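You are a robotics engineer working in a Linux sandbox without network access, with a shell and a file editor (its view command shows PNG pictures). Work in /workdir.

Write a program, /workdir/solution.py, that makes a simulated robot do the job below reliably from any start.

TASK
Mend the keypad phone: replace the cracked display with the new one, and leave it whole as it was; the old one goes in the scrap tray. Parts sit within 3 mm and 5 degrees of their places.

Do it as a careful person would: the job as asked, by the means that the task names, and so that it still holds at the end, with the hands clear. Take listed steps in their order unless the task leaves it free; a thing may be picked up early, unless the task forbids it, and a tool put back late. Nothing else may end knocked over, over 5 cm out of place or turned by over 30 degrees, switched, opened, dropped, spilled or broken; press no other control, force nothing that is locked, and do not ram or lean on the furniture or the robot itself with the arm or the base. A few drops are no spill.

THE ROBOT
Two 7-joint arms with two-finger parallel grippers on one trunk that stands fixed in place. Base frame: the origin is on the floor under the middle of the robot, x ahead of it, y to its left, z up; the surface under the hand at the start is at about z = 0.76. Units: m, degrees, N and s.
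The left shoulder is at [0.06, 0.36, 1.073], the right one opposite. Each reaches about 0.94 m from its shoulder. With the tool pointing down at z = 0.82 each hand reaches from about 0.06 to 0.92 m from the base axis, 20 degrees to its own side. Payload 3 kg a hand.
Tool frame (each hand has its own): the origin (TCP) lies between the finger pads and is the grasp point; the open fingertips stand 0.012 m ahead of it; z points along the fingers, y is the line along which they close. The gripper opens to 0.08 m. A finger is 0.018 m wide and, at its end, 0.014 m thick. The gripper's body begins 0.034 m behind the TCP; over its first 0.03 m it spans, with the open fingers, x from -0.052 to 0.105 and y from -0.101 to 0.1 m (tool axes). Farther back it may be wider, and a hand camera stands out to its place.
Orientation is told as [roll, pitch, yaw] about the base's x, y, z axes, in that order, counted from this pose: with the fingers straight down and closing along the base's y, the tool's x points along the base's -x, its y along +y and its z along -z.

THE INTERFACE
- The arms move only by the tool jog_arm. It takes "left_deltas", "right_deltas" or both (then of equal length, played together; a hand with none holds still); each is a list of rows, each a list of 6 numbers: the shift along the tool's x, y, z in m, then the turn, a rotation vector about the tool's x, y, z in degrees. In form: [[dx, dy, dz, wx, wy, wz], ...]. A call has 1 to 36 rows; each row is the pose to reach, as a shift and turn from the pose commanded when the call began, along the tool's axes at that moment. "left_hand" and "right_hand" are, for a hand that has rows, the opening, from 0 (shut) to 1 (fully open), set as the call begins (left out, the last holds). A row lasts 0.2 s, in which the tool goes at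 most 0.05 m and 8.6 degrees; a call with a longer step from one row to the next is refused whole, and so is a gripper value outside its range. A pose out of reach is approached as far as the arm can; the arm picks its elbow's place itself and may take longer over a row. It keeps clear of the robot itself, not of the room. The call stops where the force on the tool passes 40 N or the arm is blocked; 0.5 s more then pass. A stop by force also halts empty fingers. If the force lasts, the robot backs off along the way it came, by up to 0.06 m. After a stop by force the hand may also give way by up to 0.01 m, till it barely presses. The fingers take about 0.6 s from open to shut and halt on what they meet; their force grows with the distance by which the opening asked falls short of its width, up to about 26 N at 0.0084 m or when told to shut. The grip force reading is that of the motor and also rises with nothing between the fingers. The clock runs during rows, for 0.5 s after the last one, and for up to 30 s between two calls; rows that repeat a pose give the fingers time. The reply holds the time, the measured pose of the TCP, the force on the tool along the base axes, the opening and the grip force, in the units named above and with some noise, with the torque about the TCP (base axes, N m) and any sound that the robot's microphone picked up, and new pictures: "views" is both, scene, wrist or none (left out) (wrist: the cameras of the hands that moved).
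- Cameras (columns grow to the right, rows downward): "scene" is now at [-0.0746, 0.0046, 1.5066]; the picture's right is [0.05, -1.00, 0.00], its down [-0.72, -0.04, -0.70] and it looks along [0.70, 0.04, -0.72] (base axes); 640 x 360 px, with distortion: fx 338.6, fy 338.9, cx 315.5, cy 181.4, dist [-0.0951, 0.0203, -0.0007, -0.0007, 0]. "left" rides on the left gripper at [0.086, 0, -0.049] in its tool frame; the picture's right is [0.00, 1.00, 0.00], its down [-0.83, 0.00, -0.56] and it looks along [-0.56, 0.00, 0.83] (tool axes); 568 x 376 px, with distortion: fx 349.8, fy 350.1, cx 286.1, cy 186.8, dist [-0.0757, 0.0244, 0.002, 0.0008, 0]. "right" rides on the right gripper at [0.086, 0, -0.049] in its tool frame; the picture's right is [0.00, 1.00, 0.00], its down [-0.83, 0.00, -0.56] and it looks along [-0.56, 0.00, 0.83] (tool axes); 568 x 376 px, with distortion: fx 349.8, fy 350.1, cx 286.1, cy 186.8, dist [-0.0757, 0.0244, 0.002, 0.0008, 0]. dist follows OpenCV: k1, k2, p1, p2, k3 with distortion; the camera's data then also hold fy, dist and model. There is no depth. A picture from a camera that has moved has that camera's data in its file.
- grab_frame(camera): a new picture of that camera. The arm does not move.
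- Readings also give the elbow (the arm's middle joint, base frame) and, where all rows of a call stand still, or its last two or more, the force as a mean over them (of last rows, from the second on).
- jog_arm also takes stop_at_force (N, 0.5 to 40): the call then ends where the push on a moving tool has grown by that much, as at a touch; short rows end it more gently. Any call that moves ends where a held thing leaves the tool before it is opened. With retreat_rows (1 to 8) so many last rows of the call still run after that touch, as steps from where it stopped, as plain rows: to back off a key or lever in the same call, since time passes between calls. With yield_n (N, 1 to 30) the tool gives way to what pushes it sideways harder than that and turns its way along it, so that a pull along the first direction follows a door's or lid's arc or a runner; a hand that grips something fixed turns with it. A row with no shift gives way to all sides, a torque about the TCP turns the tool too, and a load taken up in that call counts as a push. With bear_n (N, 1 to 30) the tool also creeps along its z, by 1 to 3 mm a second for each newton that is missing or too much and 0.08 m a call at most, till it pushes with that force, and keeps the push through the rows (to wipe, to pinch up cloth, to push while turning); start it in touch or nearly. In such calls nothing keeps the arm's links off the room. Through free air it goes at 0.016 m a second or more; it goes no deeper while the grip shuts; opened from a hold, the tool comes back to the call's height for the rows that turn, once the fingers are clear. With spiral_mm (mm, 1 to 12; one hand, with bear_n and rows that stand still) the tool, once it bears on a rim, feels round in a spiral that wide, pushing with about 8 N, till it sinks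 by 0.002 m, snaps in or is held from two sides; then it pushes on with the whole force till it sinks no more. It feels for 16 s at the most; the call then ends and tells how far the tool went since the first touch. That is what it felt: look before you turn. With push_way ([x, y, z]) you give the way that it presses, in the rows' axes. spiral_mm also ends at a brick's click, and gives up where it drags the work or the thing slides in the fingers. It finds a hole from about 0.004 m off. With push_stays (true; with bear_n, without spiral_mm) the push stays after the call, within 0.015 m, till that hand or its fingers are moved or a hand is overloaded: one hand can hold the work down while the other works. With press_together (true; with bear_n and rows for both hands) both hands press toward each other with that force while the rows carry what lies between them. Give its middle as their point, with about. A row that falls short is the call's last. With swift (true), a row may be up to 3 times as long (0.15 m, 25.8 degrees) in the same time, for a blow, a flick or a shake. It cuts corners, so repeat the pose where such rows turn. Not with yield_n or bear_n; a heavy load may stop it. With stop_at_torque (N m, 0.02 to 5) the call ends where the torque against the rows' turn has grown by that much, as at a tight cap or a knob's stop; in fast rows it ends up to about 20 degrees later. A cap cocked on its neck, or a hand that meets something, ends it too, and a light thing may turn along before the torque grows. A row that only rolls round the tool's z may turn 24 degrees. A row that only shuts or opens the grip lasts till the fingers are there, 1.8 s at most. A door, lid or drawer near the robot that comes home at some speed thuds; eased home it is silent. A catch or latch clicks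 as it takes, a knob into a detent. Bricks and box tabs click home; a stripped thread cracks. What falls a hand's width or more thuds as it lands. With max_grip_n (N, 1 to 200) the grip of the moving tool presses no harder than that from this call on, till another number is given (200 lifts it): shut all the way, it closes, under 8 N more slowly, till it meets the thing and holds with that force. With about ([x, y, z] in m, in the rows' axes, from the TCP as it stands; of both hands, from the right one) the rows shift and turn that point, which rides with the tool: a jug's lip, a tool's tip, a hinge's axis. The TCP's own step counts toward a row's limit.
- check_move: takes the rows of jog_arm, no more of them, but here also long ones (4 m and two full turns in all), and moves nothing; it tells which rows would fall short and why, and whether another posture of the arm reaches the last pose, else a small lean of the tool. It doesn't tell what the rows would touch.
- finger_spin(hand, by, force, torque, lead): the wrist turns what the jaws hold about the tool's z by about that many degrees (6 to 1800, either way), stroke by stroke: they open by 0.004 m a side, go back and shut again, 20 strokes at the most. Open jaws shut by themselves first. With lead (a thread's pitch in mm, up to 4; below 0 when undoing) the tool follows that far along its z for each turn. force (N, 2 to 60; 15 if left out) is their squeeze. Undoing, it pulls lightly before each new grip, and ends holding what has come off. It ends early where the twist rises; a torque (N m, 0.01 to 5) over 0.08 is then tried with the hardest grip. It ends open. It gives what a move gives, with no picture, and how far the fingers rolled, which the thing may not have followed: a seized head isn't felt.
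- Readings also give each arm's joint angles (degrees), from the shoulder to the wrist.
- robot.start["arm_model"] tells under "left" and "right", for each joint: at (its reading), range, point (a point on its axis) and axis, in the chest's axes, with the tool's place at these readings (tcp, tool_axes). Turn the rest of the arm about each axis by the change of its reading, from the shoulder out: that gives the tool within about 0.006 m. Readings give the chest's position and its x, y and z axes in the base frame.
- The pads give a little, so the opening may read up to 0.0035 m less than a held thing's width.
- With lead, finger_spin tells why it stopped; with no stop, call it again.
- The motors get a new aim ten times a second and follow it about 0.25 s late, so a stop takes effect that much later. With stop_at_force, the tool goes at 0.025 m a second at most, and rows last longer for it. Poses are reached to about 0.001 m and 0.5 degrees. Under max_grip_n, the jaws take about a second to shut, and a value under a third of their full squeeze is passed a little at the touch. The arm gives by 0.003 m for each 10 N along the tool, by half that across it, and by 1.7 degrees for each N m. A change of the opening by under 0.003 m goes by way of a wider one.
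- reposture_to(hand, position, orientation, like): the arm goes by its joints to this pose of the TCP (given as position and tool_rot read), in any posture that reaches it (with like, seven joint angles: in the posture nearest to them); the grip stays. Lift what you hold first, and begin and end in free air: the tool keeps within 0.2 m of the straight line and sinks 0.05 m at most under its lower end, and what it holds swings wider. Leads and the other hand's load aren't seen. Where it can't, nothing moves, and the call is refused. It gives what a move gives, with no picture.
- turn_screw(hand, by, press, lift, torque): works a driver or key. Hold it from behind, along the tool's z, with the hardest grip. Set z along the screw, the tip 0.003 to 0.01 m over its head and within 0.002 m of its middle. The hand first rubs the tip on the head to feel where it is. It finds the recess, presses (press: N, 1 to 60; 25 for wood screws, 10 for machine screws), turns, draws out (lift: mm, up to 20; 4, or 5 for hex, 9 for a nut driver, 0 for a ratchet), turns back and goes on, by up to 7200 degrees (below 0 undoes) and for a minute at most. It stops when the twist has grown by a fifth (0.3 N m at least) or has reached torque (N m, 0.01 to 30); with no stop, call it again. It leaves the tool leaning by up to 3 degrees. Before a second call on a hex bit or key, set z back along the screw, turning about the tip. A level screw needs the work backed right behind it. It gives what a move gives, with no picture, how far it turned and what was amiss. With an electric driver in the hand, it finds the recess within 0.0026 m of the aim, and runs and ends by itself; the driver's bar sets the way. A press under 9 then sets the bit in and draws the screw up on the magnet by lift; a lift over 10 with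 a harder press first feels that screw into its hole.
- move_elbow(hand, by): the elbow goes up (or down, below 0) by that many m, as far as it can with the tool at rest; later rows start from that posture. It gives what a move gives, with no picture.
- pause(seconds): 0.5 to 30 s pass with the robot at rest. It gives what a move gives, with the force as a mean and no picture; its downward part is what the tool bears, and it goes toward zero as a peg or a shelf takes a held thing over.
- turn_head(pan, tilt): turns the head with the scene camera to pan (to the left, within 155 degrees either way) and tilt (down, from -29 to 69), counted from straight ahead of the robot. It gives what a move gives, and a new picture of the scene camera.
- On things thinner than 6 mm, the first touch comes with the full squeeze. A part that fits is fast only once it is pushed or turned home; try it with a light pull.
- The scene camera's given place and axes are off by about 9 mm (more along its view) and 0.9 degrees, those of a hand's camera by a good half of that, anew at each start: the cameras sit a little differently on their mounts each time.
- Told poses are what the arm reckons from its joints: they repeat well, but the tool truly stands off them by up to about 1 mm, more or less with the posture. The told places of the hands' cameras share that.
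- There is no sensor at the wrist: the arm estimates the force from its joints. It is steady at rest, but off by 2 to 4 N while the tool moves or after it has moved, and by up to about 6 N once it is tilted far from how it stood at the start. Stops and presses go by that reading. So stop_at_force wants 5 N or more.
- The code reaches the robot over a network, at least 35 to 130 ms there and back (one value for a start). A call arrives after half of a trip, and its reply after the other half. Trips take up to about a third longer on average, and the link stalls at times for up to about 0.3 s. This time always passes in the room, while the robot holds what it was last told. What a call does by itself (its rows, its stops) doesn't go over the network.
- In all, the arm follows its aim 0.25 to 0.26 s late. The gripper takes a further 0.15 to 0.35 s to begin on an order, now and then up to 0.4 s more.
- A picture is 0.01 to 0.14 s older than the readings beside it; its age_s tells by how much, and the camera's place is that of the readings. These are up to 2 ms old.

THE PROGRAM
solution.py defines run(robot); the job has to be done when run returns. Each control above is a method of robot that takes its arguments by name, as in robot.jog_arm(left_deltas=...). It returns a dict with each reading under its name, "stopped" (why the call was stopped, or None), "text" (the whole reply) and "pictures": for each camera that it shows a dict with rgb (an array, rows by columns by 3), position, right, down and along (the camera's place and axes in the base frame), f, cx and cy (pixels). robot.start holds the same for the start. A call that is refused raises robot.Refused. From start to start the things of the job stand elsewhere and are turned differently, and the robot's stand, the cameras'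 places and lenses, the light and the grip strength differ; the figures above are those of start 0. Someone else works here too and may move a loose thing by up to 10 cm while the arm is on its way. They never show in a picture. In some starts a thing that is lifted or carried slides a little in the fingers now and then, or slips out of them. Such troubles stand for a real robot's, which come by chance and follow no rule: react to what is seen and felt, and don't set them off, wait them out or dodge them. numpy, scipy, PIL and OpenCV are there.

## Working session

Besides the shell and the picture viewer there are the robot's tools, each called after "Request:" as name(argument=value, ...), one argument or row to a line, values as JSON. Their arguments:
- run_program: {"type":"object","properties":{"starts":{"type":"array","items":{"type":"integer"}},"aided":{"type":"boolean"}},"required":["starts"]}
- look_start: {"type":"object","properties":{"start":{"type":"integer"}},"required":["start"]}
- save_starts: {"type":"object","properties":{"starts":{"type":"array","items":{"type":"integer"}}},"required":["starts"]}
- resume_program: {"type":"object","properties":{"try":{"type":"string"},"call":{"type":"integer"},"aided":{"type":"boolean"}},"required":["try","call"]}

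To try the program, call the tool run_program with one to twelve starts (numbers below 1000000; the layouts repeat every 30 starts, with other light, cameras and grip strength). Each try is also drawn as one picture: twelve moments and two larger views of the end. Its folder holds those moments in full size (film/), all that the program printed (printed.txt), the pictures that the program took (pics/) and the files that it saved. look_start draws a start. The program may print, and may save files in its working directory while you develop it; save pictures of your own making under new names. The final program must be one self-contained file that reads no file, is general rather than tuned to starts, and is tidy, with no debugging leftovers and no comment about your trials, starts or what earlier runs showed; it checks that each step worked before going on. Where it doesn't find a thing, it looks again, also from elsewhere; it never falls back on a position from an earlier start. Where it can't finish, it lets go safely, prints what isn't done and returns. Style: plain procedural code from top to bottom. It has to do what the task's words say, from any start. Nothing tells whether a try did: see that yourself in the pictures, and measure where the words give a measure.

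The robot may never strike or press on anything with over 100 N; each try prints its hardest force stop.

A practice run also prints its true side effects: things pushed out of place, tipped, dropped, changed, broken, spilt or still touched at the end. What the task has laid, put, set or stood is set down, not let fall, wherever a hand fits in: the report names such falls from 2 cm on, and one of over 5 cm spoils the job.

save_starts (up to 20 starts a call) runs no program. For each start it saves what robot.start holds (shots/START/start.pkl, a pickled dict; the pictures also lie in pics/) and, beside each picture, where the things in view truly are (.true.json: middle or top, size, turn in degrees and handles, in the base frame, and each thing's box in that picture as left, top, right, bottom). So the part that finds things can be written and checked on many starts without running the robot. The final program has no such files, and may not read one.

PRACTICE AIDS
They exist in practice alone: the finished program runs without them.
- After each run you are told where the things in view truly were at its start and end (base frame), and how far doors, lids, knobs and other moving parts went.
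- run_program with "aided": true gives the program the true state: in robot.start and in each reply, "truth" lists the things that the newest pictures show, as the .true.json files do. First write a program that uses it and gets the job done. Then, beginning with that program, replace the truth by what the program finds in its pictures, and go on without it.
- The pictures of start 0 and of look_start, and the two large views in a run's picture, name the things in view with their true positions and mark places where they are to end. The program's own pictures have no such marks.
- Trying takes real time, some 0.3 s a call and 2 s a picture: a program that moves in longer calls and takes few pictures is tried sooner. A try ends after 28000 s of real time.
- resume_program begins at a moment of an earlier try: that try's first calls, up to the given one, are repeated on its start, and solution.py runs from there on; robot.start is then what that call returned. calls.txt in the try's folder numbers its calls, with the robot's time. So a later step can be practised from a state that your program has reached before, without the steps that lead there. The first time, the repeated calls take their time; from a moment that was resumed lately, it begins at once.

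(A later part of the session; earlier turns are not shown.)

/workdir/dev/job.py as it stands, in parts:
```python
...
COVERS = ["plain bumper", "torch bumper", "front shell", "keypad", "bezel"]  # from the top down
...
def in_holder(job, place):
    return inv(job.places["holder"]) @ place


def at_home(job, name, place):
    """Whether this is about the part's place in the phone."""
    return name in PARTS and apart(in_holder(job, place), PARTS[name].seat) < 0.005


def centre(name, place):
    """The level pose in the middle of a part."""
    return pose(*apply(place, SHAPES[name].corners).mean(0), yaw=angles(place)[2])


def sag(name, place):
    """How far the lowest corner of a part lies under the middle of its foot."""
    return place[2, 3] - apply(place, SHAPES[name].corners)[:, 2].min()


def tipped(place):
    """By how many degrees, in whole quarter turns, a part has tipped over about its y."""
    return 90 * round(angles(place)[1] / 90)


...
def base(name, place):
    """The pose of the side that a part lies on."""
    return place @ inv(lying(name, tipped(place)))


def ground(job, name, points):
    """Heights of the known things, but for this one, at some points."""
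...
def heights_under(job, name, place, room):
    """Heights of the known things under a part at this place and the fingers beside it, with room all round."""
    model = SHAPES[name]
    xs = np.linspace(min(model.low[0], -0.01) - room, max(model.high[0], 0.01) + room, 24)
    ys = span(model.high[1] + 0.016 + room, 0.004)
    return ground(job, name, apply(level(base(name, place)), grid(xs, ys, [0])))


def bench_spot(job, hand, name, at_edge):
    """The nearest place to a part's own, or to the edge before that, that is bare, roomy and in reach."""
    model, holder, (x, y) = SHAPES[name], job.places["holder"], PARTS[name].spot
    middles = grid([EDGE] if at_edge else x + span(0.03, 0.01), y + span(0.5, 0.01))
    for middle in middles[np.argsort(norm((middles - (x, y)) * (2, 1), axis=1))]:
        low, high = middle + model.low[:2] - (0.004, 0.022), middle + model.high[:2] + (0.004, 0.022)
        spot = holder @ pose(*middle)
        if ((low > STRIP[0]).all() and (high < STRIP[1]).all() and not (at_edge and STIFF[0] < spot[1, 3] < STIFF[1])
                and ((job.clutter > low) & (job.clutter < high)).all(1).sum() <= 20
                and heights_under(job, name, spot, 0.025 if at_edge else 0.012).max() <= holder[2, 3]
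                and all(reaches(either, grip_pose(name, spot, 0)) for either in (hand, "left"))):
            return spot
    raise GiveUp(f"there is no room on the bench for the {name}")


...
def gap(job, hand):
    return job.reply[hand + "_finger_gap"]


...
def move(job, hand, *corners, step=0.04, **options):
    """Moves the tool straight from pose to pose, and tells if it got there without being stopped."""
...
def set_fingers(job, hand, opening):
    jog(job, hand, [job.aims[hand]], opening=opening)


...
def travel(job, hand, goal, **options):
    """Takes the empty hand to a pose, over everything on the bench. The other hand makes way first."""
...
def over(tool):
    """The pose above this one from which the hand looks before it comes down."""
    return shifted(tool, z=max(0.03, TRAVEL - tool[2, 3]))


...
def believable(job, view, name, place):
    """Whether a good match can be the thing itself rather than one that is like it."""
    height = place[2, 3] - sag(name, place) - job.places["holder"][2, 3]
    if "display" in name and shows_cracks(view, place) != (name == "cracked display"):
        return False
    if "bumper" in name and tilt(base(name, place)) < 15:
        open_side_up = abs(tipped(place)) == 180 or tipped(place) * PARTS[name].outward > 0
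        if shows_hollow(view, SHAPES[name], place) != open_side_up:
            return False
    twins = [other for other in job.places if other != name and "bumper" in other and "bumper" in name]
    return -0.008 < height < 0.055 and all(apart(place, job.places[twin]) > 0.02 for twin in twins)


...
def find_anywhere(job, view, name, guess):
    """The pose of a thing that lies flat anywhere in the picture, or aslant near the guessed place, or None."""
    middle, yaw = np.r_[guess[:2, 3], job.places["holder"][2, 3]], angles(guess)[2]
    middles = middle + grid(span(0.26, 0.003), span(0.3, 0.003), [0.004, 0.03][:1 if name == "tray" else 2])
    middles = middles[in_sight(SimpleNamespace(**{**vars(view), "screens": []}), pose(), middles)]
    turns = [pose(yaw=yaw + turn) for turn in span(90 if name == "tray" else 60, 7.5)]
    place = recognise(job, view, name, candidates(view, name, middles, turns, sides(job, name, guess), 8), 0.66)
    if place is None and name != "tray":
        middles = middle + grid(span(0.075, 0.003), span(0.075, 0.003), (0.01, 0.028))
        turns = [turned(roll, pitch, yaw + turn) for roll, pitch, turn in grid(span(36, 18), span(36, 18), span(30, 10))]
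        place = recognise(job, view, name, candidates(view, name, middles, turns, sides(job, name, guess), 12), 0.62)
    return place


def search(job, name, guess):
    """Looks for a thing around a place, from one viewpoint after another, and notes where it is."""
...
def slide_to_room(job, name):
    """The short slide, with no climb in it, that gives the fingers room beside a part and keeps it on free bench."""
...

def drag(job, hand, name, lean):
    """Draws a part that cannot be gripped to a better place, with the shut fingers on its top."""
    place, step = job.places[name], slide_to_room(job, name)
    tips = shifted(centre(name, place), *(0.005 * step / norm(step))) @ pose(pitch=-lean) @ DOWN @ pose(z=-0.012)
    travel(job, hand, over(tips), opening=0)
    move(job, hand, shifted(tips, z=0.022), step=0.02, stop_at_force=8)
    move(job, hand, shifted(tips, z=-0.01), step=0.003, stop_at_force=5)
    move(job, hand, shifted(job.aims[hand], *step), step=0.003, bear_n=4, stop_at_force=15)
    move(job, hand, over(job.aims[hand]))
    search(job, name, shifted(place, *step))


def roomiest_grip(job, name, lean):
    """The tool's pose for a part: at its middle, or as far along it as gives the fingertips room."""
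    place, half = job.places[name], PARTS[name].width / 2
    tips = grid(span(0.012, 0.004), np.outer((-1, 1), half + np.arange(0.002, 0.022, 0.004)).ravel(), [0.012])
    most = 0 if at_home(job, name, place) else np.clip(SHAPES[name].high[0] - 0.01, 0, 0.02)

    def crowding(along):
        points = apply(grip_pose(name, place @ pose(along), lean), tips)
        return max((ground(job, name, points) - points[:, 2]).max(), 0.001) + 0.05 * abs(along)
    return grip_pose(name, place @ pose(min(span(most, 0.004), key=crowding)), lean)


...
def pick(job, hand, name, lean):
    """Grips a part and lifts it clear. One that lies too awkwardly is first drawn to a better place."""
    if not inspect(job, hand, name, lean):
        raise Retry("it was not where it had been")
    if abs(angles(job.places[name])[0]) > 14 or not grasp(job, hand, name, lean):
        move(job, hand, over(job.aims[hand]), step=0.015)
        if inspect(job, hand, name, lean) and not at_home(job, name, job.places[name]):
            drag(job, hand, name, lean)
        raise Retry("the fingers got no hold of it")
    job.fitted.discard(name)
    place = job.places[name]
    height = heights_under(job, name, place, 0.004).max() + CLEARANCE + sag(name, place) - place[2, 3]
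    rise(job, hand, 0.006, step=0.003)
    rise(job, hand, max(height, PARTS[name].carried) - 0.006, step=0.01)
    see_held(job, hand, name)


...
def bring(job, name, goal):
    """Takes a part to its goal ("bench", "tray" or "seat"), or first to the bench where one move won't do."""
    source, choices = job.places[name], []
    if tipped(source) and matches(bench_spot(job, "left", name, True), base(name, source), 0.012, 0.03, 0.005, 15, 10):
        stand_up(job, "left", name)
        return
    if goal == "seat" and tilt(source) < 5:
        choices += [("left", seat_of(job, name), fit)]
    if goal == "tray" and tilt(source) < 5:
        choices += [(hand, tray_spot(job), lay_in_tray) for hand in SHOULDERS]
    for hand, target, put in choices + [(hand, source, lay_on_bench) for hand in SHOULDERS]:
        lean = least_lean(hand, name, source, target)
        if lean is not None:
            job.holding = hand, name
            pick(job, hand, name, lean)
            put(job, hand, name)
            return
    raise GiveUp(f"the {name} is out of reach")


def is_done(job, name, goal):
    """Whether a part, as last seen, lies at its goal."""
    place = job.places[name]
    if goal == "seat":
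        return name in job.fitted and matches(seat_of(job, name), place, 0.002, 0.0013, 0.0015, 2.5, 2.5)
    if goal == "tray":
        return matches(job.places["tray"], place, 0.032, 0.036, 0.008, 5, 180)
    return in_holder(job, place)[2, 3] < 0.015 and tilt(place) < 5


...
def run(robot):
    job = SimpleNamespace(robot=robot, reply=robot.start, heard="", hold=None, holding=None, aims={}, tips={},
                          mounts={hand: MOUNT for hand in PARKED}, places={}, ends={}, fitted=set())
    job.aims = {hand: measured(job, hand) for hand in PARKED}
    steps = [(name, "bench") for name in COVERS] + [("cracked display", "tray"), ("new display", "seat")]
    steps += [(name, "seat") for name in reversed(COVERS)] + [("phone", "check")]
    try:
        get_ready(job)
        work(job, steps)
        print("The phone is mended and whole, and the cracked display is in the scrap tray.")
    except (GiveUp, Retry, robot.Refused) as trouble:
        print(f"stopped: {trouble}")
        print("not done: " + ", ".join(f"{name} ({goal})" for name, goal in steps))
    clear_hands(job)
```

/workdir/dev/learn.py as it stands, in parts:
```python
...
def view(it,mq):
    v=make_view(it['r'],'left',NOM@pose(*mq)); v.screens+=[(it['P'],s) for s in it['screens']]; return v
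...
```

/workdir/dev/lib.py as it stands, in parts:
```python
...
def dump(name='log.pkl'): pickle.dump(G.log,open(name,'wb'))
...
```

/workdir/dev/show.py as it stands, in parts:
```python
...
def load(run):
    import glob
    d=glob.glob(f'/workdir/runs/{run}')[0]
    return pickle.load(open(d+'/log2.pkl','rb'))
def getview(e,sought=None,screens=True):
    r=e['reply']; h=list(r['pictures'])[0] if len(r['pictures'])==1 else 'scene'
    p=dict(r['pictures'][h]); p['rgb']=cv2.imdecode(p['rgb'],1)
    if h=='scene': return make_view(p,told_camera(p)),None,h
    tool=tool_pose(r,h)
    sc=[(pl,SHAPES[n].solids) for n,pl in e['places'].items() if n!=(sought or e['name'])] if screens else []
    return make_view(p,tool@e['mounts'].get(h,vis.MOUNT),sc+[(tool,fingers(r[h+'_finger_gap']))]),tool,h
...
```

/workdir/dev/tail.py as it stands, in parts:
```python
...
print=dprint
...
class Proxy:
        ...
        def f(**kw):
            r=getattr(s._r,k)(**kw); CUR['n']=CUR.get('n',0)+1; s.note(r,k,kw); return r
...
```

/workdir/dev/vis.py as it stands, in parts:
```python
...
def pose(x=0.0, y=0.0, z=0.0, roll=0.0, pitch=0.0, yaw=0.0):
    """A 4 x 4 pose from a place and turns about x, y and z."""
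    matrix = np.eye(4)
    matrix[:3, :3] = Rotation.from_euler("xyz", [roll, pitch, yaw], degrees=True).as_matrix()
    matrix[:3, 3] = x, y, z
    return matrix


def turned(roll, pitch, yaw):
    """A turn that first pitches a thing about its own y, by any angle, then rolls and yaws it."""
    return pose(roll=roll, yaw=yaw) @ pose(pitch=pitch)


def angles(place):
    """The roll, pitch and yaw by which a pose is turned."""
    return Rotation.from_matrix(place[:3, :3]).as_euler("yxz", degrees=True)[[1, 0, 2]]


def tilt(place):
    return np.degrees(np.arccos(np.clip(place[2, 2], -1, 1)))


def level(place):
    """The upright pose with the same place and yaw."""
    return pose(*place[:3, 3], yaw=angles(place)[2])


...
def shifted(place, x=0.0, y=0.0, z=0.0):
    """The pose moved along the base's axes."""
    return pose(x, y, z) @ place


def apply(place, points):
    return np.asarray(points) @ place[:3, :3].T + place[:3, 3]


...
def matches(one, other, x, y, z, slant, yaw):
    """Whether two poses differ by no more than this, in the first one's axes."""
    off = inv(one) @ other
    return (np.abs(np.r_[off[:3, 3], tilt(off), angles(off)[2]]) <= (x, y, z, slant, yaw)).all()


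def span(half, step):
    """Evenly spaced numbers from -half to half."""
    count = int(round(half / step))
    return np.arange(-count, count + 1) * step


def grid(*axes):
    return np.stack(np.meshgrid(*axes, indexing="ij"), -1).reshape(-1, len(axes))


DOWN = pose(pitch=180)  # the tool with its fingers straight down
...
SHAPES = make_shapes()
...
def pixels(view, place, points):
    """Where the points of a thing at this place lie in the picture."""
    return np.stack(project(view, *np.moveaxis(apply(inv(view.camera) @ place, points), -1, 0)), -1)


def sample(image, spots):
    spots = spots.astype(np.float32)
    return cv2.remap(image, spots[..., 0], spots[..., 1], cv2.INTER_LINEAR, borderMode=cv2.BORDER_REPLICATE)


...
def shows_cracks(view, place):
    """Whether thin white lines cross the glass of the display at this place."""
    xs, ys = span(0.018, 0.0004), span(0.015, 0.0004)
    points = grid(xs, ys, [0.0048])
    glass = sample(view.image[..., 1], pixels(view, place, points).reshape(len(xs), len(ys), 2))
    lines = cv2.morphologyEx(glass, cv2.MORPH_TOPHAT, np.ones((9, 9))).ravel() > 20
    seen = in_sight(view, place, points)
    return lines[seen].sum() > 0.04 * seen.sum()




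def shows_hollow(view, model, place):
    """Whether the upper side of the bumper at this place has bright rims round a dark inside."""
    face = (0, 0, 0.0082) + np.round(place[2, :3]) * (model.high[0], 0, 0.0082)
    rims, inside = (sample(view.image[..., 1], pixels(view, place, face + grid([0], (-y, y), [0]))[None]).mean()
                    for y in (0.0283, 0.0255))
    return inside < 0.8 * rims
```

```bash
cd /workdir; awk '/TESTDROP.*cracked/{f=1} f' runs/018_start25/trace.txt | cut -c1-230 | head -60; cat dev/draw.py
```

```text
[137 t208.4 p46] TESTDROP ('cracked display', 'out') [3.6, -17.7, 38.9, -0.4, 0.1, 0.9]
[143 t216.8 p47]   anywhere cracked display [683.7, 110.3, 772.5, 48.4, 19.0, -7.0] [0.95, 0.87, 0.86, 0.77] TRUE [687.0, 108.0, 763.0] yaw 0.0 tilt 53
[145 t222.9 p48]   near cracked display [686.8, 110.7, 774.1, 52.7, 7.0, 0.6] [0.8, 0.75, 0.73] TRUE [687.0, 108.0, 763.0] yaw 0.0 tilt 53
[145 t222.9 p48] cracked display: it slipped out of the fingers
[145 t222.9 p48] ===== cracked display tray
[147 t226.0 p49]   near cracked display [686.5, 109.4, 777.7, 52.7, -0.0, -0.0] [0.92, 0.84, 0.83, 0.83] TRUE [687.0, 108.0, 763.0] yaw 0.0 tilt 53
[149 t228.3 p50]   near cracked display [686.7, 109.5, 777.5, 52.7, -0.2, 0.1] [0.92, 0.92, 0.91] TRUE [687.0, 108.0, 763.0] yaw 0.0 tilt 53
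[152 t231.7 p51]   near cracked display [686.4, 109.5, 777.7, 52.7, -0.1, 0.0] [0.92, 0.92, 0.92] TRUE [687.0, 108.0, 763.0] yaw 0.0 tilt 53
[152 t231.7 p51]   slide cracked display [-45.0, -78.0, 0.0] from [-3.9, -33.7, 18.0, 52.7, -0.1, 0.1]
[156 t243.8 p51]    * bring/pick/drag stopped in row 29 (left hand): the force on the tool passed its limit at 40 N (the reading []
[159 t248.2 p52]   anywhere cracked display None [0.95, 0.93, 0.73, 0.69] TRUE [687.0, 108.0, 763.0] yaw 0.0 tilt 53
[161 t254.4 p53]   anywhere cracked display [682.2, 105.0, 782.6, 48.9, 6.3, -2.6] [0.76, 0.72, 0.68, 0.68] TRUE [687.0, 108.0, 763.0] yaw 0.0 tilt 53
[163 t260.4 p54]   near cracked display [685.5, 108.5, 778.0, 52.6, 1.0, -0.9] [0.91, 0.91, 0.73] TRUE [687.0, 108.0, 763.0] yaw 0.0 tilt 53
[163 t260.4 p54] cracked display: the fingers got no hold of it
[163 t260.4 p54] ===== cracked display tray
[165 t263.3 p55]   near cracked display [685.7, 109.4, 777.7, 52.8, -0.0, -0.0] [0.92, 0.92, 0.92] TRUE [687.0, 108.0, 763.0] yaw 0.0 tilt 53
[168 t266.7 p56]   near cracked display [685.7, 109.5, 778.0, 52.7, 0.1, -0.0] [0.92, 0.92, 0.92, 0.92] TRUE [687.0, 108.0, 763.0] yaw 0.0 tilt 53
[168 t266.7 p56]   slide cracked display [-45.0, -78.0, 0.0] from [-4.6, -33.8, 18.3, 52.7, 0.1, 0.0]
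[175 t282.3 p57]   anywhere cracked display None [0.92, 0.9, 0.89, 0.72] TRUE [686.0, 108.0, 763.0] yaw 0.0 tilt 53
[177 t288.5 p58]   anywhere cracked display [683.8, 99.9, 786.2, -5.6, -39.6, -22.4] [0.99, 0.72, 0.69, 0.64] TRUE [686.0, 108.0, 763.0] yaw 0.0 tilt 53
[179 t294.2 p59]   near cracked display None [0.36, 0.32, 0.25] TRUE [686.0, 108.0, 763.0] yaw 0.0 tilt 53
[181 t297.5 p60]   anywhere cracked display [684.3, 96.1, 764.8, -0.9, 10.6, -26.2] [0.68, 0.52, 0.46, 0.42] TRUE [686.0, 108.0, 763.0] yaw 0.0 tilt 53
[183 t301.8 p61]   near cracked display [683.2, 95.6, 764.2, 3.1, 17.0, -32.4] [0.58, 0.55, 0.52, 0.51] TRUE [686.0, 108.0, 763.0] yaw 0.0 tilt 53
[183 t301.8 p61] cracked display: the fingers got no hold of it
[183 t301.8 p61] ===== cracked display tray
[185 t305.2 p62]   near cracked display None [0.42, 0.38, 0.38, 0.33] TRUE [686.0, 108.0, 763.0] yaw 0.0 tilt 53
[187 t308.9 p63]   anywhere cracked display [712.7, 126.0, 786.8, -36.7, 35.0, -52.8] [0.97, 0.94, 0.88, 0.81] TRUE [686.0, 108.0, 763.0] yaw 0.0 tilt 53
[189 t313.9 p64]   near cracked display None [0.38, 0.33, 0.26, 0.21] TRUE [686.0, 108.0, 763.0] yaw 0.0 tilt 53
[191 t316.2 p65]   anywhere cracked display [685.7, 110.5, 768.7, 50.2, 6.4, -0.3] [0.97, 0.97, 0.85, 0.84] TRUE [686.0, 108.0, 763.0] yaw 0.0 tilt 53
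[193 t321.0 p66]   near cracked display [684.9, 108.5, 777.7, 52.5, 0.4, -0.4] [0.9, 0.82, 0.82, 0.81] TRUE [686.0, 108.0, 763.0] yaw 0.0 tilt 53
[193 t321.0 p66] cracked display: it was not where it had been
[193 t321.0 p66] ===== cracked display tray
[195 t323.9 p67]   near cracked display [684.9, 109.5, 777.7, 52.7, 0.0, -0.1] [0.93, 0.93, 0.92] TRUE [686.0, 108.0, 763.0] yaw 0.0 tilt 53
[198 t327.3 p68]   near cracked display [684.8, 109.5, 777.8, 52.7, 0.1, -0.2] [0.92, 0.92, 0.92, 0.92] TRUE [686.0, 108.0, 763.0] yaw 0.0 tilt 53
[198 t327.3 p68]   slide cracked display [-45.0, -78.0, 0.0] from [-5.5, -33.8, 18.1, 52.7, 0.1, -0.1]
[205 t343.3 p69]   anywhere cracked display None [0.93, 0.91, 0.9, 0.71] TRUE [685.0, 108.0, 763.0] yaw 0.0 tilt 53
[207 t349.6 p70]   anywhere cracked display [680.5, 104.7, 782.9, 48.7, 6.6, -2.7] [0.75, 0.73, 0.69, 0.64] TRUE [685.0, 108.0, 763.0] yaw 0.0 tilt 53
[209 t355.5 p71]   near cracked display [684.4, 108.7, 778.2, 52.6, 0.8, -0.6] [0.91, 0.91, 0.75] TRUE [685.0, 108.0, 763.0] yaw 0.0 tilt 53
[209 t355.5 p71] cracked display: the fingers got no hold of it
[209 t355.5 p71] ===== cracked display tray
[211 t358.5 p72]   near cracked display [684.5, 109.5, 777.8, 52.7, 0.1, -0.1] [0.92, 0.92, 0.92] TRUE [685.0, 108.0, 763.0] yaw 0.0 tilt 53
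[214 t361.9 p73]   near cracked display [684.7, 109.4, 777.8, 52.7, 0.0, -0.0] [0.93, 0.93, 0.93, 0.82] TRUE [685.0, 108.0, 763.0] yaw 0.0 tilt 53
[214 t361.9 p73]   slide cracked display [-45.0, -78.0, 0.0] from [-5.6, -33.9, 18.2, 52.7, 0.0, 0.0]
[218 t372.8 p73]    * bring/pick/drag stopped in row 24 (left hand): the force on the tool passed its limit at 40 N (the reading []
[221 t377.2 p74]   anywhere cracked display None [0.95, 0.93, 0.88, 0.73] TRUE [685.0, 108.0, 763.0] yaw 0.0 tilt 53
[223 t383.6 p75]   anywhere cracked display [707.4, 13.4, 793.8, -18.3, -36.4, -23.6] [0.83, 0.71, 0.68, 0.66] TRUE [685.0, 108.0, 763.0] yaw 0.0 tilt 53
[225 t388.9 p76]   near cracked display None [0.71, 0.69, 0.42] TRUE [685.0, 108.0, 763.0] yaw 0.0 tilt 53
[227 t392.0 p77]   anywhere cracked display [688.9, 102.8, 788.7, -41.8, 40.1, 13.6] [0.99, 0.92, 0.92, 0.82] TRUE [685.0, 108.0, 763.0] yaw 0.0 tilt 53
[229 t398.8 p78]   near cracked display None [0.27, 0.24, 0.23] TRUE [685.0, 108.0, 763.0] yaw 0.0 tilt 53
[231 t402.1 p79]   anywhere cracked display None [0.92, 0.87, 0.86, 0.83] TRUE [685.0, 108.0, 763.0] yaw 0.0 tilt 53
[233 t409.0 p80]   anywhere cracked display [661.7, 102.9, 786.2, 43.0, 30.8, -13.3] [0.92, 0.92, 0.87, 0.86] TRUE [685.0, 108.0, 763.0] yaw 0.0 tilt 53
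[235 t416.4 p81]   near cracked display [675.1, 113.7, 781.5, 45.7, 26.2, -6.8] [0.63, 0.55, 0.4] TRUE [685.0, 108.0, 763.0] yaw 0.0 tilt 53
[235 t416.4 p81] cracked display: the fingers got no hold of it
[235 t416.4 p81] ===== cracked display tray
[237 t419.3 p82]   near cracked display [683.4, 110.8, 772.7, 48.2, 15.3, -7.5] [0.65, 0.54, 0.53, 0.49] TRUE [685.0, 108.0, 763.0] yaw 0.0 tilt 53
[239 t421.6 p83]   near cracked display [685.5, 110.0, 773.7, 51.3, 5.1, -2.2] [0.81, 0.79, 0.77] TRUE [685.0, 108.0, 763.0] yaw 0.0 tilt 53
[242 t424.8 p84]   near cracked display [684.7, 109.4, 777.7, 52.6, -0.1, -0.1] [0.93, 0.83, 0.82] TRUE [685.0, 108.0, 763.0] yaw 0.0 tilt 53
[244 t427.1 p85]   near cracked display [684.6, 109.6, 778.0, 52.8, -0.1, -0.0] [0.93, 0.93, 0.93, 0.93] TRUE [685.0, 108.0, 763.0] yaw 0.0 tilt 53
[244 t427.1 p85]   slide cracked display [-45.0, -78.0, 0.0] from [-5.7, -33.7, 18.3, 52.8, -0.1, 0.0]
[251 t441.3 p86]   anywhere cracked display None [0.91, 0.9, 0.86, 0.73] TRUE [685.0, 108.0, 763.0] yaw 0.0 tilt 53
from vis import *
def draw(view,items,sc=2,crop=None,flip=True,text=''):
    im=cv2.resize(np.clip(view.image,0,255).astype(np.uint8)[...,::-1].copy(),None,fx=sc,fy=sc,interpolation=cv2.INTER_CUBIC)
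    for m,T in items:
        idx=facing(view,m,T); idx=idx[in_sight(view,T,m.points[idx])]
        sp,out=edge_pixels(view,m,T,idx); miss,w=nearest_edges(view,m.mixes[idx],sp,out,2)
        for s,e,ww in zip(sp,miss,w):
            p=(s+0.5)*sc-0.5
            cv2.circle(im,tuple(np.round(p*16).astype(int)),16,(0,255,0) if ww>0.3 and abs(e)<1 else (0,255,255) if ww>0.3 else (255,0,255),-1,cv2.LINE_AA,4)
    if flip: im=np.ascontiguousarray(im[::-1,::-1])
    if crop: im=np.ascontiguousarray(im[int(crop[1]*sc):int(crop[3]*sc),int(crop[0]*sc):int(crop[2]*sc)])
    cv2.putText(im,text,(3,im.shape[0]-6),0,0.5,(0,255,255),1)
    return im
def sheet(ims,cols,out='/workdir/m1.png'):
    h=max(i.shape[0] for i in ims); w=max(i.shape[1] for i in ims)
    W=np.zeros((h*((len(ims)+cols-1)//cols),w*cols,3),np.uint8)
    for i,im in enumerate(ims): W[h*(i//cols):h*(i//cols)+im.shape[0],w*(i%cols):w*(i%cols)+im.shape[1]]=im
    cv2.imwrite(out,W)
def tool_pose(r,h): return pose(*r[h+'_position'],*r[h+'_tool_rot'])@DOWN
NOM=pose(0.086,0,-0.0489,-34.2,0,90)
np.set_printoptions(suppress=True,precision=2,linewidth=200)
```

```bash
cd /workdir/dev; python3 show.py 018_start19 35 36 23 30 sc=1.4 cols=2
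```

```text
(no output)
```

View /workdir/m1.png

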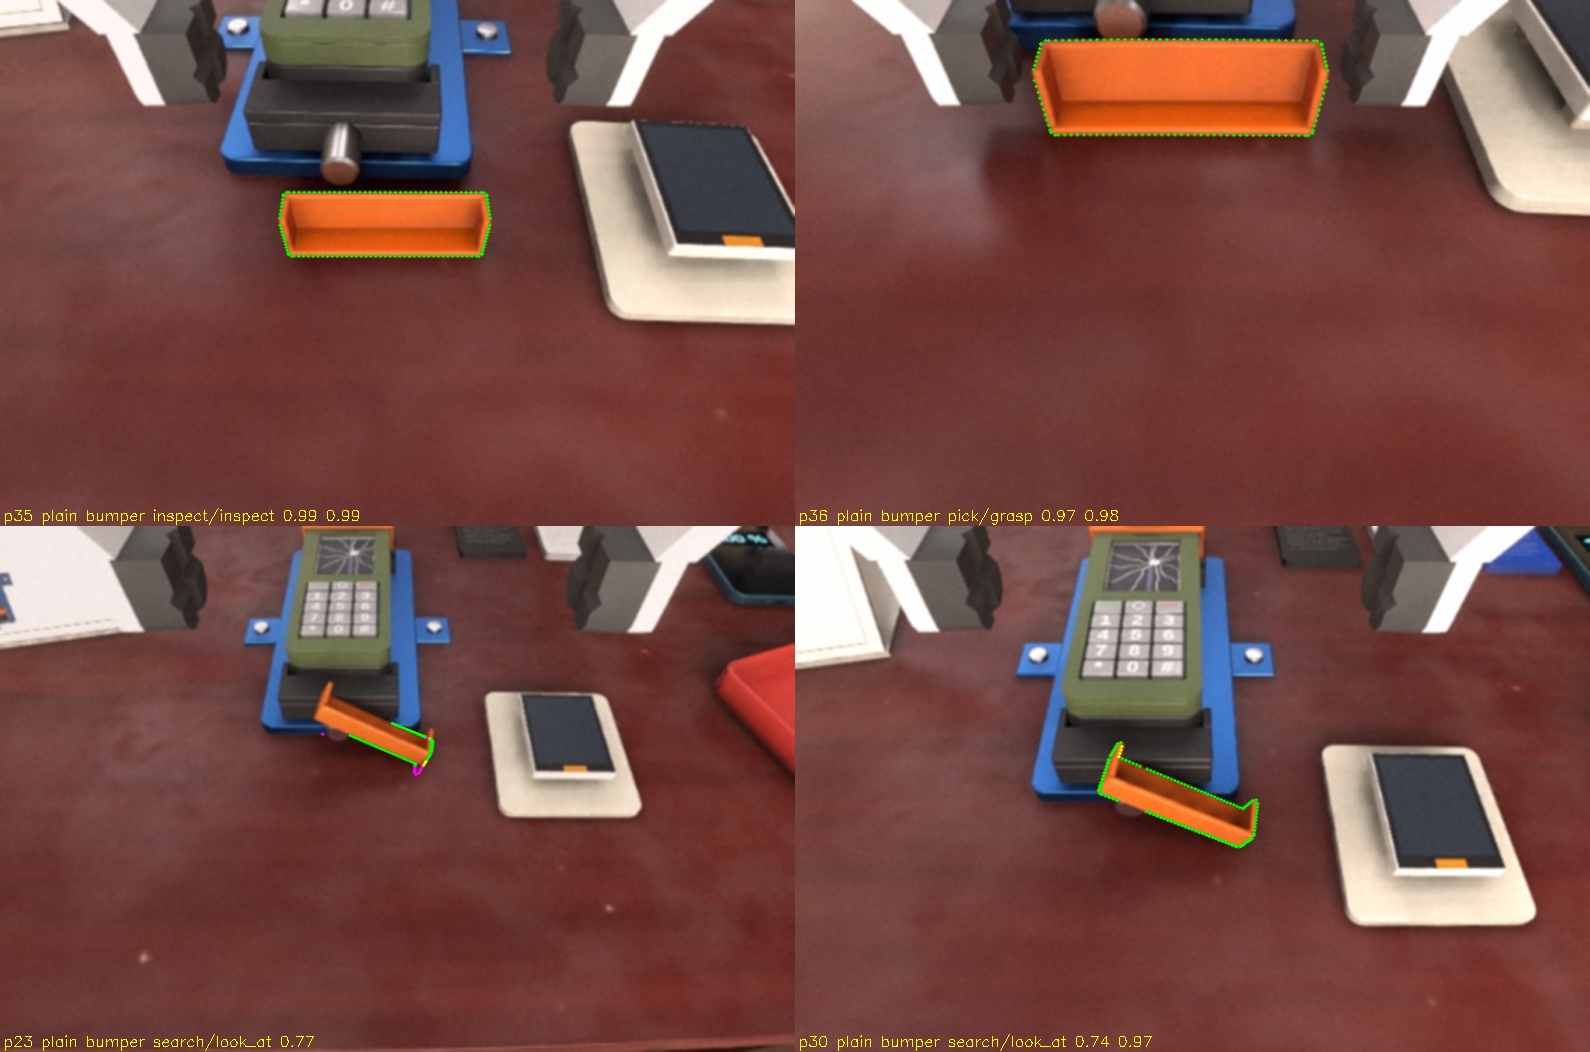

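```bash
cd /workdir/dev; cat > t10.py <<'EOF'
import sys,glob,os
sys.argv=['x']
from show import *
rows=[]
for d in sorted(glob.glob('/workdir/runs/01[3-8]_*')):
    if not os.path.exists(d+'/log2.pkl'): continue
    L=pickle.load(open(d+'/log2.pkl','rb'))['log']
    TR={}
    for i,e in enumerate(L):
        for t in e['reply'].get('truth') or []: TR[t['name']]=t
        fits=[f for f in e['fits'] if 'bumper' in f[0] and f[1]>0.8]
        if not fits or 'see_held' in e['stack']: continue
        n,s,T=fits[-1]
        if n not in TR: continue
        t=TR[n]
        if abs(t['tilt']-90*round(t['tilt']/90))>8 or tilt(base(n,T))>8: continue
        if norm(np.array(t['centre'][:2])-centre(n,T)[:2,3])>0.008: continue
        if d.endswith('018_start19') and i>45: continue
        v,tool,h=getview(e)
        m=SHAPES[n]
        face=(0,0,0.0082)+np.round(T[2,:3])*(m.high[0],0,0.0082)
        def g(y): return sample(v.image[...,1],pixels(v,T,face+grid([0],(-y,y),[0]))[None]).mean()
        rim=g(0.0283); prof=[g(y)/rim for y in (0.0268,0.026,0.0255,0.0245,0.0235,0.0225)]
        rows.append((os.path.basename(d),i,n,t['tilt'],tipped(T),round(norm(v.camera[:3,3]-T[:3,3]),3),e['stack'][-1],np.round(prof,2)))
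pickle.dump(rows,open('hollow.pkl','wb'))
up=[r for r in rows if r[3]<8]
P=np.array([r[-1] for r in up]); print(len(up),P.min(0),np.percentile(P,2,axis=0))
for r in sorted(up,key=lambda r:r[-1].min())[:8]: print(r)
for r in rows:
    if r[3]>8: print(r[0],r[1],r[2][:5],r[3],r[4],r[5],r[6],r[7])
EOF
time python3 t10.py
```

```text
473 [0.97 0.98 0.98 0.98 0.98 0.97] [0.99 0.99 0.99 0.99 0.99 0.99]
('018_start22', 19, 'torch bumper', 0, 0, np.float64(0.131), 'inspect', array([0.97, 0.99, 0.99, 0.99, 0.98, 0.99], dtype=float32))
('018_start22', 28, 'torch bumper', 0, 0, np.float64(0.148), 'release', array([0.99, 0.99, 0.98, 0.98, 0.99, 0.97], dtype=float32))
('013_start17', 20, 'torch bumper', 0, 0, np.float64(0.111), 'pick', array([0.98, 1.  , 1.  , 1.  , 1.02, 1.02], dtype=float32))
('013_start17', 23, 'torch bumper', 0, 0, np.float64(0.146), 'release', array([0.99, 0.99, 0.99, 0.98, 0.98, 0.98], dtype=float32))
('013_start2', 72, 'torch bumper', 0, 0, np.float64(0.144), 'pick', array([0.99, 0.98, 0.99, 0.99, 0.99, 0.98], dtype=float32))
('016_start4', 17, 'plain bumper', 0, 0, np.float64(0.137), 'release', array([0.99, 0.98, 0.99, 0.99, 1.  , 1.  ], dtype=float32))
('017_start14', 19, 'torch bumper', 0, 0, np.float64(0.129), 'inspect', array([0.99, 0.98, 0.98, 0.99, 0.99, 0.99], dtype=float32))
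('017_start15', 14, 'plain bumper', 0, 0, np.float64(0.126), 'inspect', array([0.98, 0.99, 1.  , 1.  , 0.99, 1.01], dtype=float32))
014_start7 171 plain 90 0 0.091 grasp [1.08 0.99 0.72 0.56 0.59 1.  ]
014_start7 184 plain 90 0 0.092 grasp [1.48 1.08 0.83 0.71 0.72 1.22]
014_start7 215 plain 90 0 0.091 grasp [1.   0.85 0.64 0.52 0.51 0.94]
015_start7 14 plain 90 -90 0.226 look_at [0.59 0.59 0.64 0.69 0.74 0.77]
015_start7 15 plain 90 -90 0.177 look_at [0.5  0.49 0.58 0.66 0.71 0.76]
015_start7 16 plain 90 -90 0.136 inspect [0.47 0.45 0.48 0.66 0.73 0.78]
015_start7 17 plain 90 -90 0.104 grasp [0.57 0.53 0.54 0.78 0.82 0.82]
015_start7 20 plain 90 -90 0.136 release [0.46 0.41 0.45 0.62 0.7  0.74]
015_start7 23 plain 90 90 0.215 look_at [1.1  1.1  1.09 1.1  1.1  1.1 ]
015_start7 24 plain 90 90 0.179 look_at [1.04 1.03 1.03 1.03 1.03 1.03]
015_start7 25 plain 90 90 0.125 inspect [1.   1.   1.01 1.   1.01 1.01]
015_start7 26 plain 180 0 0.226 look_at [0.56 0.53 0.55 0.58 0.61 0.64]
015_start7 27 plain 180 0 0.178 look_at [0.55 0.48 0.49 0.54 0.58 0.62]
015_start7 28 plain 180 0 0.134 inspect [0.5  0.48 0.52 0.57 0.63 0.66]
016_start4 22 torch 90 -90 0.229 look_at [1.03 1.03 1.03 1.03 1.03 1.03]
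016_start4 23 torch 90 -90 0.181 look_at [1.02 1.02 1.02 1.02 1.02 1.02]
016_start4 24 torch 90 -90 0.139 inspect [1.01 1.02 1.02 1.02 1.02 1.02]
016_start4 32 torch 90 -90 0.229 look_at [1.04 1.03 1.03 1.03 1.04 1.03]
016_start4 33 torch 90 -90 0.181 look_at [1.01 1.02 1.02 1.02 1.02 1.02]
016_start4 34 torch 90 -90 0.139 inspect [0.99 0.99 0.99 0.99 0.99 0.99]
016_start6 22 torch 90 -90 0.244 look_at [1.05 1.05 1.05 1.05 1.06 1.06]
016_start6 23 torch 90 -90 0.196 look_at [1.01 1.01 1.01 1.01 1.01 1.01]
016_start6 24 torch 90 -90 0.153 inspect [1.01 1.01 1.01 1.01 1.01 1.  ]
016_start6 25 torch 90 180 0.22 look_at [0.59 0.41 0.38 0.38 0.39 0.41]
016_start6 32 torch 90 -90 0.244 look_at [1.04 1.04 1.04 1.04 1.04 1.04]
016_start6 33 torch 90 -90 0.195 look_at [1.01 1.01 1.01 1.01 1.02 1.01]
016_start6 34 torch 90 -90 0.153 inspect [1.01 1.01 1.01 1.01 1.01 1.01]
018_start19 33 plain 180 0 0.261 look_at [0.8  0.8  0.82 0.84 0.86 0.89]
018_start19 34 plain 180 -180 0.183 look_at [0.59 0.66 0.7  0.73 0.79 0.85]
018_start19 35 plain 180 180 0.139 inspect [0.55 0.67 0.72 0.78 0.84 0.88]
018_start19 36 plain 180 180 0.107 grasp [0.62 0.89 0.95 1.07 1.17 1.21]
018_start19 37 plain 180 0 0.243 look_at [0.74 0.75 0.77 0.8  0.84 0.88]
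018_start19 38 plain 180 180 0.196 look_at [0.63 0.69 0.73 0.77 0.82 0.88]
018_start19 39 plain 180 180 0.14 inspect [0.51 0.68 0.72 0.78 0.86 0.9 ]
018_start19 40 plain 180 180 0.107 grasp [0.62 0.89 0.95 1.08 1.18 1.19]
018_start19 41 plain 180 0 0.243 look_at [0.73 0.73 0.76 0.79 0.83 0.86]
018_start19 42 plain 180 180 0.197 look_at [0.62 0.67 0.7  0.75 0.81 0.86]
018_start19 43 plain 180 180 0.14 inspect [0.54 0.68 0.72 0.79 0.85 0.89]
018_start19 44 plain 180 180 0.107 grasp [0.62 0.89 0.96 1.07 1.18 1.22]
018_start19 45 plain 180 0 0.243 look_at [0.73 0.73 0.76 0.77 0.81 0.84]
018_start21 17 plain 90 -90 0.232 look_at [0.52 0.51 0.59 0.66 0.69 0.72]
018_start21 18 plain 90 -90 0.189 look_at [0.55 0.53 0.57 0.61 0.65 0.7 ]
018_start21 19 plain 90 -90 0.146 inspect [0.39 0.37 0.4  0.5  0.54 0.54]
018_start21 20 plain 90 -90 0.115 grasp [0.47 0.45 0.44 0.39 0.35 0.3 ]
018_start21 23 plain 90 -90 0.146 release [0.5  0.47 0.54 0.67 0.71 0.74]
018_start21 90 torch 90 -90 0.149 release [1.   0.99 0.99 1.01 1.01 1.01]
018_start21 95 torch 90 90 0.263 look_at [0.6  0.46 0.43 0.43 0.45 0.47]
018_start21 96 torch 90 90 0.189 look_at [0.5  0.42 0.41 0.4  0.42 0.44]
018_start21 97 torch 90 90 0.134 inspect [0.47 0.43 0.4  0.42 0.44 0.5 ]
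018_start21 98 torch 90 90 0.099 grasp [0.54 0.5  0.5  0.55 0.63 0.67]
018_start21 101 torch 90 90 0.134 release [0.47 0.44 0.43 0.45 0.48 0.52]
018_start24 22 torch 90 90 0.241 look_at [0.56 0.5  0.5  0.49 0.48 0.47]
018_start24 23 torch 90 90 0.201 look_at [0.46 0.42 0.42 0.4  0.42 0.43]
018_start24 24 torch 90 90 0.147 inspect [0.46 0.42 0.37 0.38 0.39 0.44]
018_start24 25 torch 90 90 0.111 grasp [0.58 0.53 0.51 0.56 0.61 0.66]
018_start24 28 torch 90 90 0.146 release [0.45 0.43 0.42 0.43 0.46 0.49]
real	0m8.960s
user	0m6.036s
sys	0m0.823s
```

```bash
cd /workdir/dev; cp job.py job_v4a.py; cp vis.py vis_v4a.py; python3 - <<'EOF'
import re
v=open('vis.py').read()
v=v.replace('''    return lines[seen].sum() > 0.04 * seen.sum()




def''','''    return lines[seen].sum() > 0.04 * seen.sum()


def''')
v=v.replace('''for y in (0.0283, 0.0255))
    return inside < 0.8 * rims''','''for y in (0.0283, 0.0265))
    return inside < 0.9 * rims''')
open('vis.py','w').write(v)
j=open('job.py').read()
def rep(a,b):
    global j
    assert j.count(a)==1,(j.count(a),a)
    j=j.replace(a,b)
rep('''    height = place[2, 3] - sag(name, place) - job.places["holder"][2, 3]
    if "display" in name and shows_cracks(view, place) != (name == "cracked display"):
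        return False
''','''    height = place[2, 3] - sag(name, place) - job.places["holder"][2, 3]
    points, eye = apply(place, SHAPES[name].points), (inv(place) @ view.camera)[:3, 3]
    if not at_home(job, name, place) and np.mean(ground(job, name, points) > points[:, 2] + 0.007) > 0.2:
        return False
    if "display" in name and eye[2] > 0.5 * norm(eye) and shows_cracks(view, place) != (name == "cracked display"):
        return False
''')
rep('''"""Whether a good match can be the thing itself rather than one that is like it."""''',
    '''"""Whether a good match can be the thing itself: not sunk into another one, and not one that is like it."""''')
rep('''    for middle in middles[np.argsort(norm((middles - (x, y)) * (2, 1), axis=1))]:
''','''    middles = middles[np.argsort(norm((middles - (x, y)) * (2, 1), axis=1))]
    for room, middle in product((0.025 if at_edge else 0.012, 0.006), middles):
''')
rep('''heights_under(job, name, spot, 0.025 if at_edge else 0.012).max()''','''heights_under(job, name, spot, room).max()''')
rep('''        turns = [turned(roll, pitch, yaw + turn) for roll, pitch, turn in grid(span(36, 18), span(36, 18), span(30, 10))]
''','''        turns = [turned(*turn) for turn in grid(span(54, 18), span(36, 18), yaw + span(30, 10))]
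''')
a=j.index('def drag('); b=j.index('def roomiest_grip(')
j=j[:a]+'''def drag(job, hand, name, lean, step):
    """Draws a part along, with the shut fingers on its top."""
    tips = shifted(centre(name, job.places[name]), *(0.005 * step / norm(step)))
    tool = tips @ pose(pitch=-lean) @ DOWN @ pose(z=-0.012)
    travel(job, hand, over(tool), opening=0)
    move(job, hand, shifted(tool, z=0.022), step=0.02, stop_at_force=8)
    move(job, hand, shifted(tool, z=-0.01), step=0.003, stop_at_force=5)
    move(job, hand, shifted(job.aims[hand], *step), step=0.002, bear_n=4, stop_at_force=12)


def lift_by_ends(job, hand, name, lean, step):
    """Lifts a part that stands on one side over to another place, with the fingers on its two ends."""
    place, model = job.places[name], SHAPES[name]
    half = np.ptp(apply(inv(level(place)) @ place, model.corners)[:, 0]) / 2
    fingertips = grid(np.outer((-1, 1), half + np.arange(0.002, 0.022, 0.004)).ravel(), span(0.011, 0.0055), [0])
    choices = []
    for across in span(model.high[1], 0.002):
        tips = centre(name, place @ pose(y=across))
        raised = max(ground(job, name, apply(tips, fingertips)).max() + 0.002 - tips[2, 3], -0.006)
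        choices.append((raised + 0.05 * abs(across), shifted(tips, z=raised)))
    tool = min(choices, key=lambda choice: choice[0])[1] @ pose(pitch=-lean) @ pose(yaw=90) @ DOWN @ pose(z=-0.012)
    travel(job, hand, over(tool), opening=2 * half + 0.012)
    move(job, hand, tool, step=0.003, stop_at_force=6)
    set_fingers(job, hand, 0)
    if gap(job, hand) > half and move(job, hand, shifted(tool, z=0.02), shifted(tool, *step[:2], 0.02), step=0.008):
        move(job, hand, shifted(job.aims[hand], z=-0.05), step=0.002, stop_at_force=5)
    set_fingers(job, hand, 2 * half + 0.012)


def make_room(job, hand, name, lean):
    """Moves a part that cannot be gripped by its sides to a better place."""
    place, step = job.places[name], slide_to_room(job, name)
    steep = abs(angles(place)[0]) > 33 and name != "front shell"
    (lift_by_ends if steep else drag)(job, hand, name, lean, step)
    move(job, hand, over(job.aims[hand]))
    search(job, name, shifted(place, *step))


'''+j[b:]
rep('''            drag(job, hand, name, lean)
        raise''','''            make_room(job, hand, name, lean)
        raise''')
rep('''One that lies too awkwardly is first drawn to a better place.''','''One that lies too awkwardly is first moved to a better place.''')
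rep('''    return in_holder(job, place)[2, 3] < 0.015 and tilt(place) < 5
''','''    if goal == "spot":
        return matches(bench_spot(job, "left", name, False), place, 0.03, 0.03, 0.008, 5, 45)
    return in_holder(job, place)[2, 3] < 0.015 and tilt(place) < 5
''')
rep('''    steps = [(name, "bench") for name in COVERS]''','''    steps = [(name, "spot") for name in COVERS]''')
rep('''"""Takes a part to its goal ("bench", "tray" or "seat"), or first to the bench where one move won't do."""''',
    '''"""Takes a part to its goal, or first to its spot on the bench where one move won't do."""''')
rep('''"""Whether a part, as last seen, lies at its goal."""''','''"""Whether a part, as last seen, lies at its goal: its seat, the tray, its spot or anywhere on the bench."""''')
open('job.py','w').write(j)
EOF
cat > t11.py <<'EOF'
# replays the logged searches with the present code and compares with the truth
import sys,glob,os,time
args=sys.argv[1:]; sys.argv=['x']
from show import *
from types import SimpleNamespace
NM={'bezel':'steel bezel','tray':'scrap tray'}
for pat in args:
  for d in sorted(glob.glob('/workdir/runs/'+pat)):
    if not os.path.exists(d+'/log2.pkl'): continue
    L=pickle.load(open(d+'/log2.pkl','rb'))['log']
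    tr=open(d+'/trace.txt').read().splitlines()
    TR={}; prev=None; count=0
    for i,e in enumerate(L):
        for t in e['reply'].get('truth') or []: TR[t['name']]=t
        ls=[l for l in tr if f' p{i}] ' in l and '  anywhere ' in l]
        if not ls or 'get_ready' in e['stack']: continue
        count+=1
        if count>14: break
        name=[n for n in SHAPES if 'anywhere '+n in ls[0]][0]
        t=TR.get(NM.get(name,name))
        v,tool,h=getview(e,name)
        job=SimpleNamespace(places=dict(e['places']))
        g=pose(*t['centre'][:2],0.77,yaw=0)
        t0=time.time(); out=find_anywhere(job,v,name,shifted(g,0.01,0.01))
        err=None if out is None else round(1000*norm(centre(name,out)[:2,3]-t['centre'][:2]))
        print(os.path.basename(d),i,name,'err',err,None if out is None else (np.round(angles(out)).tolist(),round(tilt(out))),'true tilt',t['tilt'],'yaw',t['yaw']+90,'| was',ls[0].split(name)[1].split('TRUE')[0][:60],round(time.time()-t0,1))
EOF
time python3 t11.py 018_start19 018_start25
```

```text
018_start19 17 plain bumper err 5 ([2.0, 8.0, -21.0], 8) true tilt 23 yaw -5.0 | was  [640.7, 196.7, 791.9, 4.9, -12.6, -16.9] [0.83, 0.82, 0.68, 7.4
018_start19 23 plain bumper err 244 ([0.0, 90.0, 20.0], 90) true tilt 90 yaw -9.0 | was  [642.6, 180.9, 763.0, 0.0, 90.0, -28.6] [0.77, 0.76, 0.75,  7.1
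018_start19 27 plain bumper err 3 ([13.0, -89.0, -18.0], 89) true tilt 90 yaw -9.0 | was  [730.3, 222.3, 763.8, -0.0, 0.0, -89.7] [0.94, 0.78, 0.74,  8.0
018_start19 29 plain bumper err 2 ([0.0, -90.0, -16.0], 90) true tilt 90 yaw -9.0 | was  [655.3, 174.9, 770.2, 7.0, -89.0, -13.9] [0.89, 0.89, 0.87, 5.4
018_start19 33 plain bumper err 2 ([-0.0, 180.0, 2.0], 180) true tilt 180 yaw 2.0 | was  [625.3, 180.2, 762.2, -0.0, -0.0, 2.2] [0.99, 0.98, 0.98, 0 6.6
018_start19 37 plain bumper err 1 ([-0.0, 180.0, 2.0], 180) true tilt 180 yaw 2.0 | was  [626.1, 180.6, 778.0, 0.0, 180.0, 2.3] [0.99, 0.98, 0.95, 0 6.9
018_start19 41 plain bumper err 1 ([-0.0, -180.0, 2.0], 180) true tilt 180 yaw 2.0 | was  [626.0, 180.7, 778.2, 0.0, -180.0, 2.1] [0.99, 0.98, 0.85,  6.8
018_start19 45 plain bumper err 1 ([-0.0, 180.0, 2.0], 180) true tilt 180 yaw 2.0 | was  [625.9, 180.8, 777.9, -0.0, 180.0, 2.1] [0.99, 0.99, 0.96,  6.8
018_start19 49 plain bumper err 1 ([-0.0, -180.0, 2.0], 180) true tilt 180 yaw 2.0 | was  [626.2, 180.5, 761.7, -0.0, 0.0, 2.4] [0.99, 0.98, 0.95, 0. 7.3
018_start19 53 plain bumper err 1 ([-0.0, 180.0, 2.0], 180) true tilt 180 yaw 2.0 | was  [625.8, 180.7, 778.3, -0.0, 180.0, 2.4] [0.99, 0.98, 0.83,  7.1
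018_start19 57 plain bumper err 1 ([-0.0, 180.0, 2.0], 180) true tilt 180 yaw 2.0 | was  [626.0, 180.8, 778.0, -0.0, 180.0, 2.2] [0.99, 0.98, 0.89,  6.8
018_start19 61 plain bumper err 1 ([-0.0, 180.0, 2.0], 180) true tilt 180 yaw 2.0 | was  [626.1, 180.8, 778.1, -0.0, 180.0, 2.4] [0.99, 0.99, 0.95,  7.0
018_start19 65 plain bumper err 1 ([-0.0, 180.0, 2.0], 180) true tilt 180 yaw 2.0 | was  [626.2, 180.5, 778.2, 0.0, 180.0, 2.2] [0.99, 0.98, 0.95, 0 7.0
018_start19 69 plain bumper err 1 ([-0.0, 180.0, 2.0], 180) true tilt 180 yaw 2.0 | was  [626.0, 180.5, 778.0, -0.0, 180.0, 2.1] [0.99, 0.98, 0.96,  6.7
018_start25 27 front shell err 2 ([0.0, -17.0, 0.0], 17) true tilt 19 yaw 0.0 | was  [595.1, 143.4, 781.1, 0.5, -17.5, 0.2] [0.87, 0.87, 0.87, 0 2.3
018_start25 47 cracked display err 60 ([-57.0, 15.0, 7.0], 58) true tilt 53 yaw 0.0 | was  [683.7, 110.3, 772.5, 48.4, 19.0, -7.0] [0.95, 0.87, 0.86,  4.9
018_start25 52 cracked display err 54 ([-52.0, 3.0, -16.0], 53) true tilt 53 yaw 0.0 | was  None [0.95, 0.93, 0.73, 0.69]  4.8
018_start25 53 cracked display err 46 ([-36.0, 37.0, -19.0], 50) true tilt 53 yaw 0.0 | was  [682.2, 105.0, 782.6, 48.9, 6.3, -2.6] [0.76, 0.72, 0.68, 0 4.6
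018_start25 57 cracked display err None None true tilt 53 yaw 0.0 | was  None [0.92, 0.9, 0.89, 0.72]  4.6
018_start25 58 cracked display err None None true tilt 53 yaw 0.0 | was  [683.8, 99.9, 786.2, -5.6, -39.6, -22.4] [0.99, 0.72, 0.69, 4.6
018_start25 60 cracked display err 69 ([-41.0, 17.0, -21.0], 44) true tilt 53 yaw 0.0 | was  [684.3, 96.1, 764.8, -0.9, 10.6, -26.2] [0.68, 0.52, 0.46,  4.5
018_start25 63 cracked display err 1 ([53.0, -0.0, 0.0], 53) true tilt 53 yaw 0.0 | was  [712.7, 126.0, 786.8, -36.7, 35.0, -52.8] [0.97, 0.94, 0.88 5.2
018_start25 65 cracked display err 2 ([52.0, 1.0, -0.0], 52) true tilt 53 yaw 0.0 | was  [685.7, 110.5, 768.7, 50.2, 6.4, -0.3] [0.97, 0.97, 0.85, 0 4.9
018_start25 69 cracked display err 53 ([-52.0, 4.0, -16.0], 53) true tilt 53 yaw 0.0 | was  None [0.93, 0.91, 0.9, 0.71]  4.9
018_start25 70 cracked display err 58 ([-56.0, 17.0, 9.0], 57) true tilt 53 yaw 0.0 | was  [680.5, 104.7, 782.9, 48.7, 6.6, -2.7] [0.75, 0.73, 0.69, 0 5.0
018_start25 74 cracked display err 79 ([-48.0, -11.0, -25.0], 49) true tilt 53 yaw 0.0 | was  None [0.95, 0.93, 0.88, 0.73]  5.0
018_start25 75 cracked display err 57 ([-55.0, 17.0, 10.0], 57) true tilt 53 yaw 0.0 | was  [707.4, 13.4, 793.8, -18.3, -36.4, -23.6] [0.83, 0.71, 0.68 4.8
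018_start25 77 cracked display err 44 ([-52.0, -2.0, -11.0], 52) true tilt 53 yaw 0.0 | was  [688.9, 102.8, 788.7, -41.8, 40.1, 13.6] [0.99, 0.92, 0.92, 4.4
real	2m42.450s
user	2m38.602s
sys	0m0.339s
```

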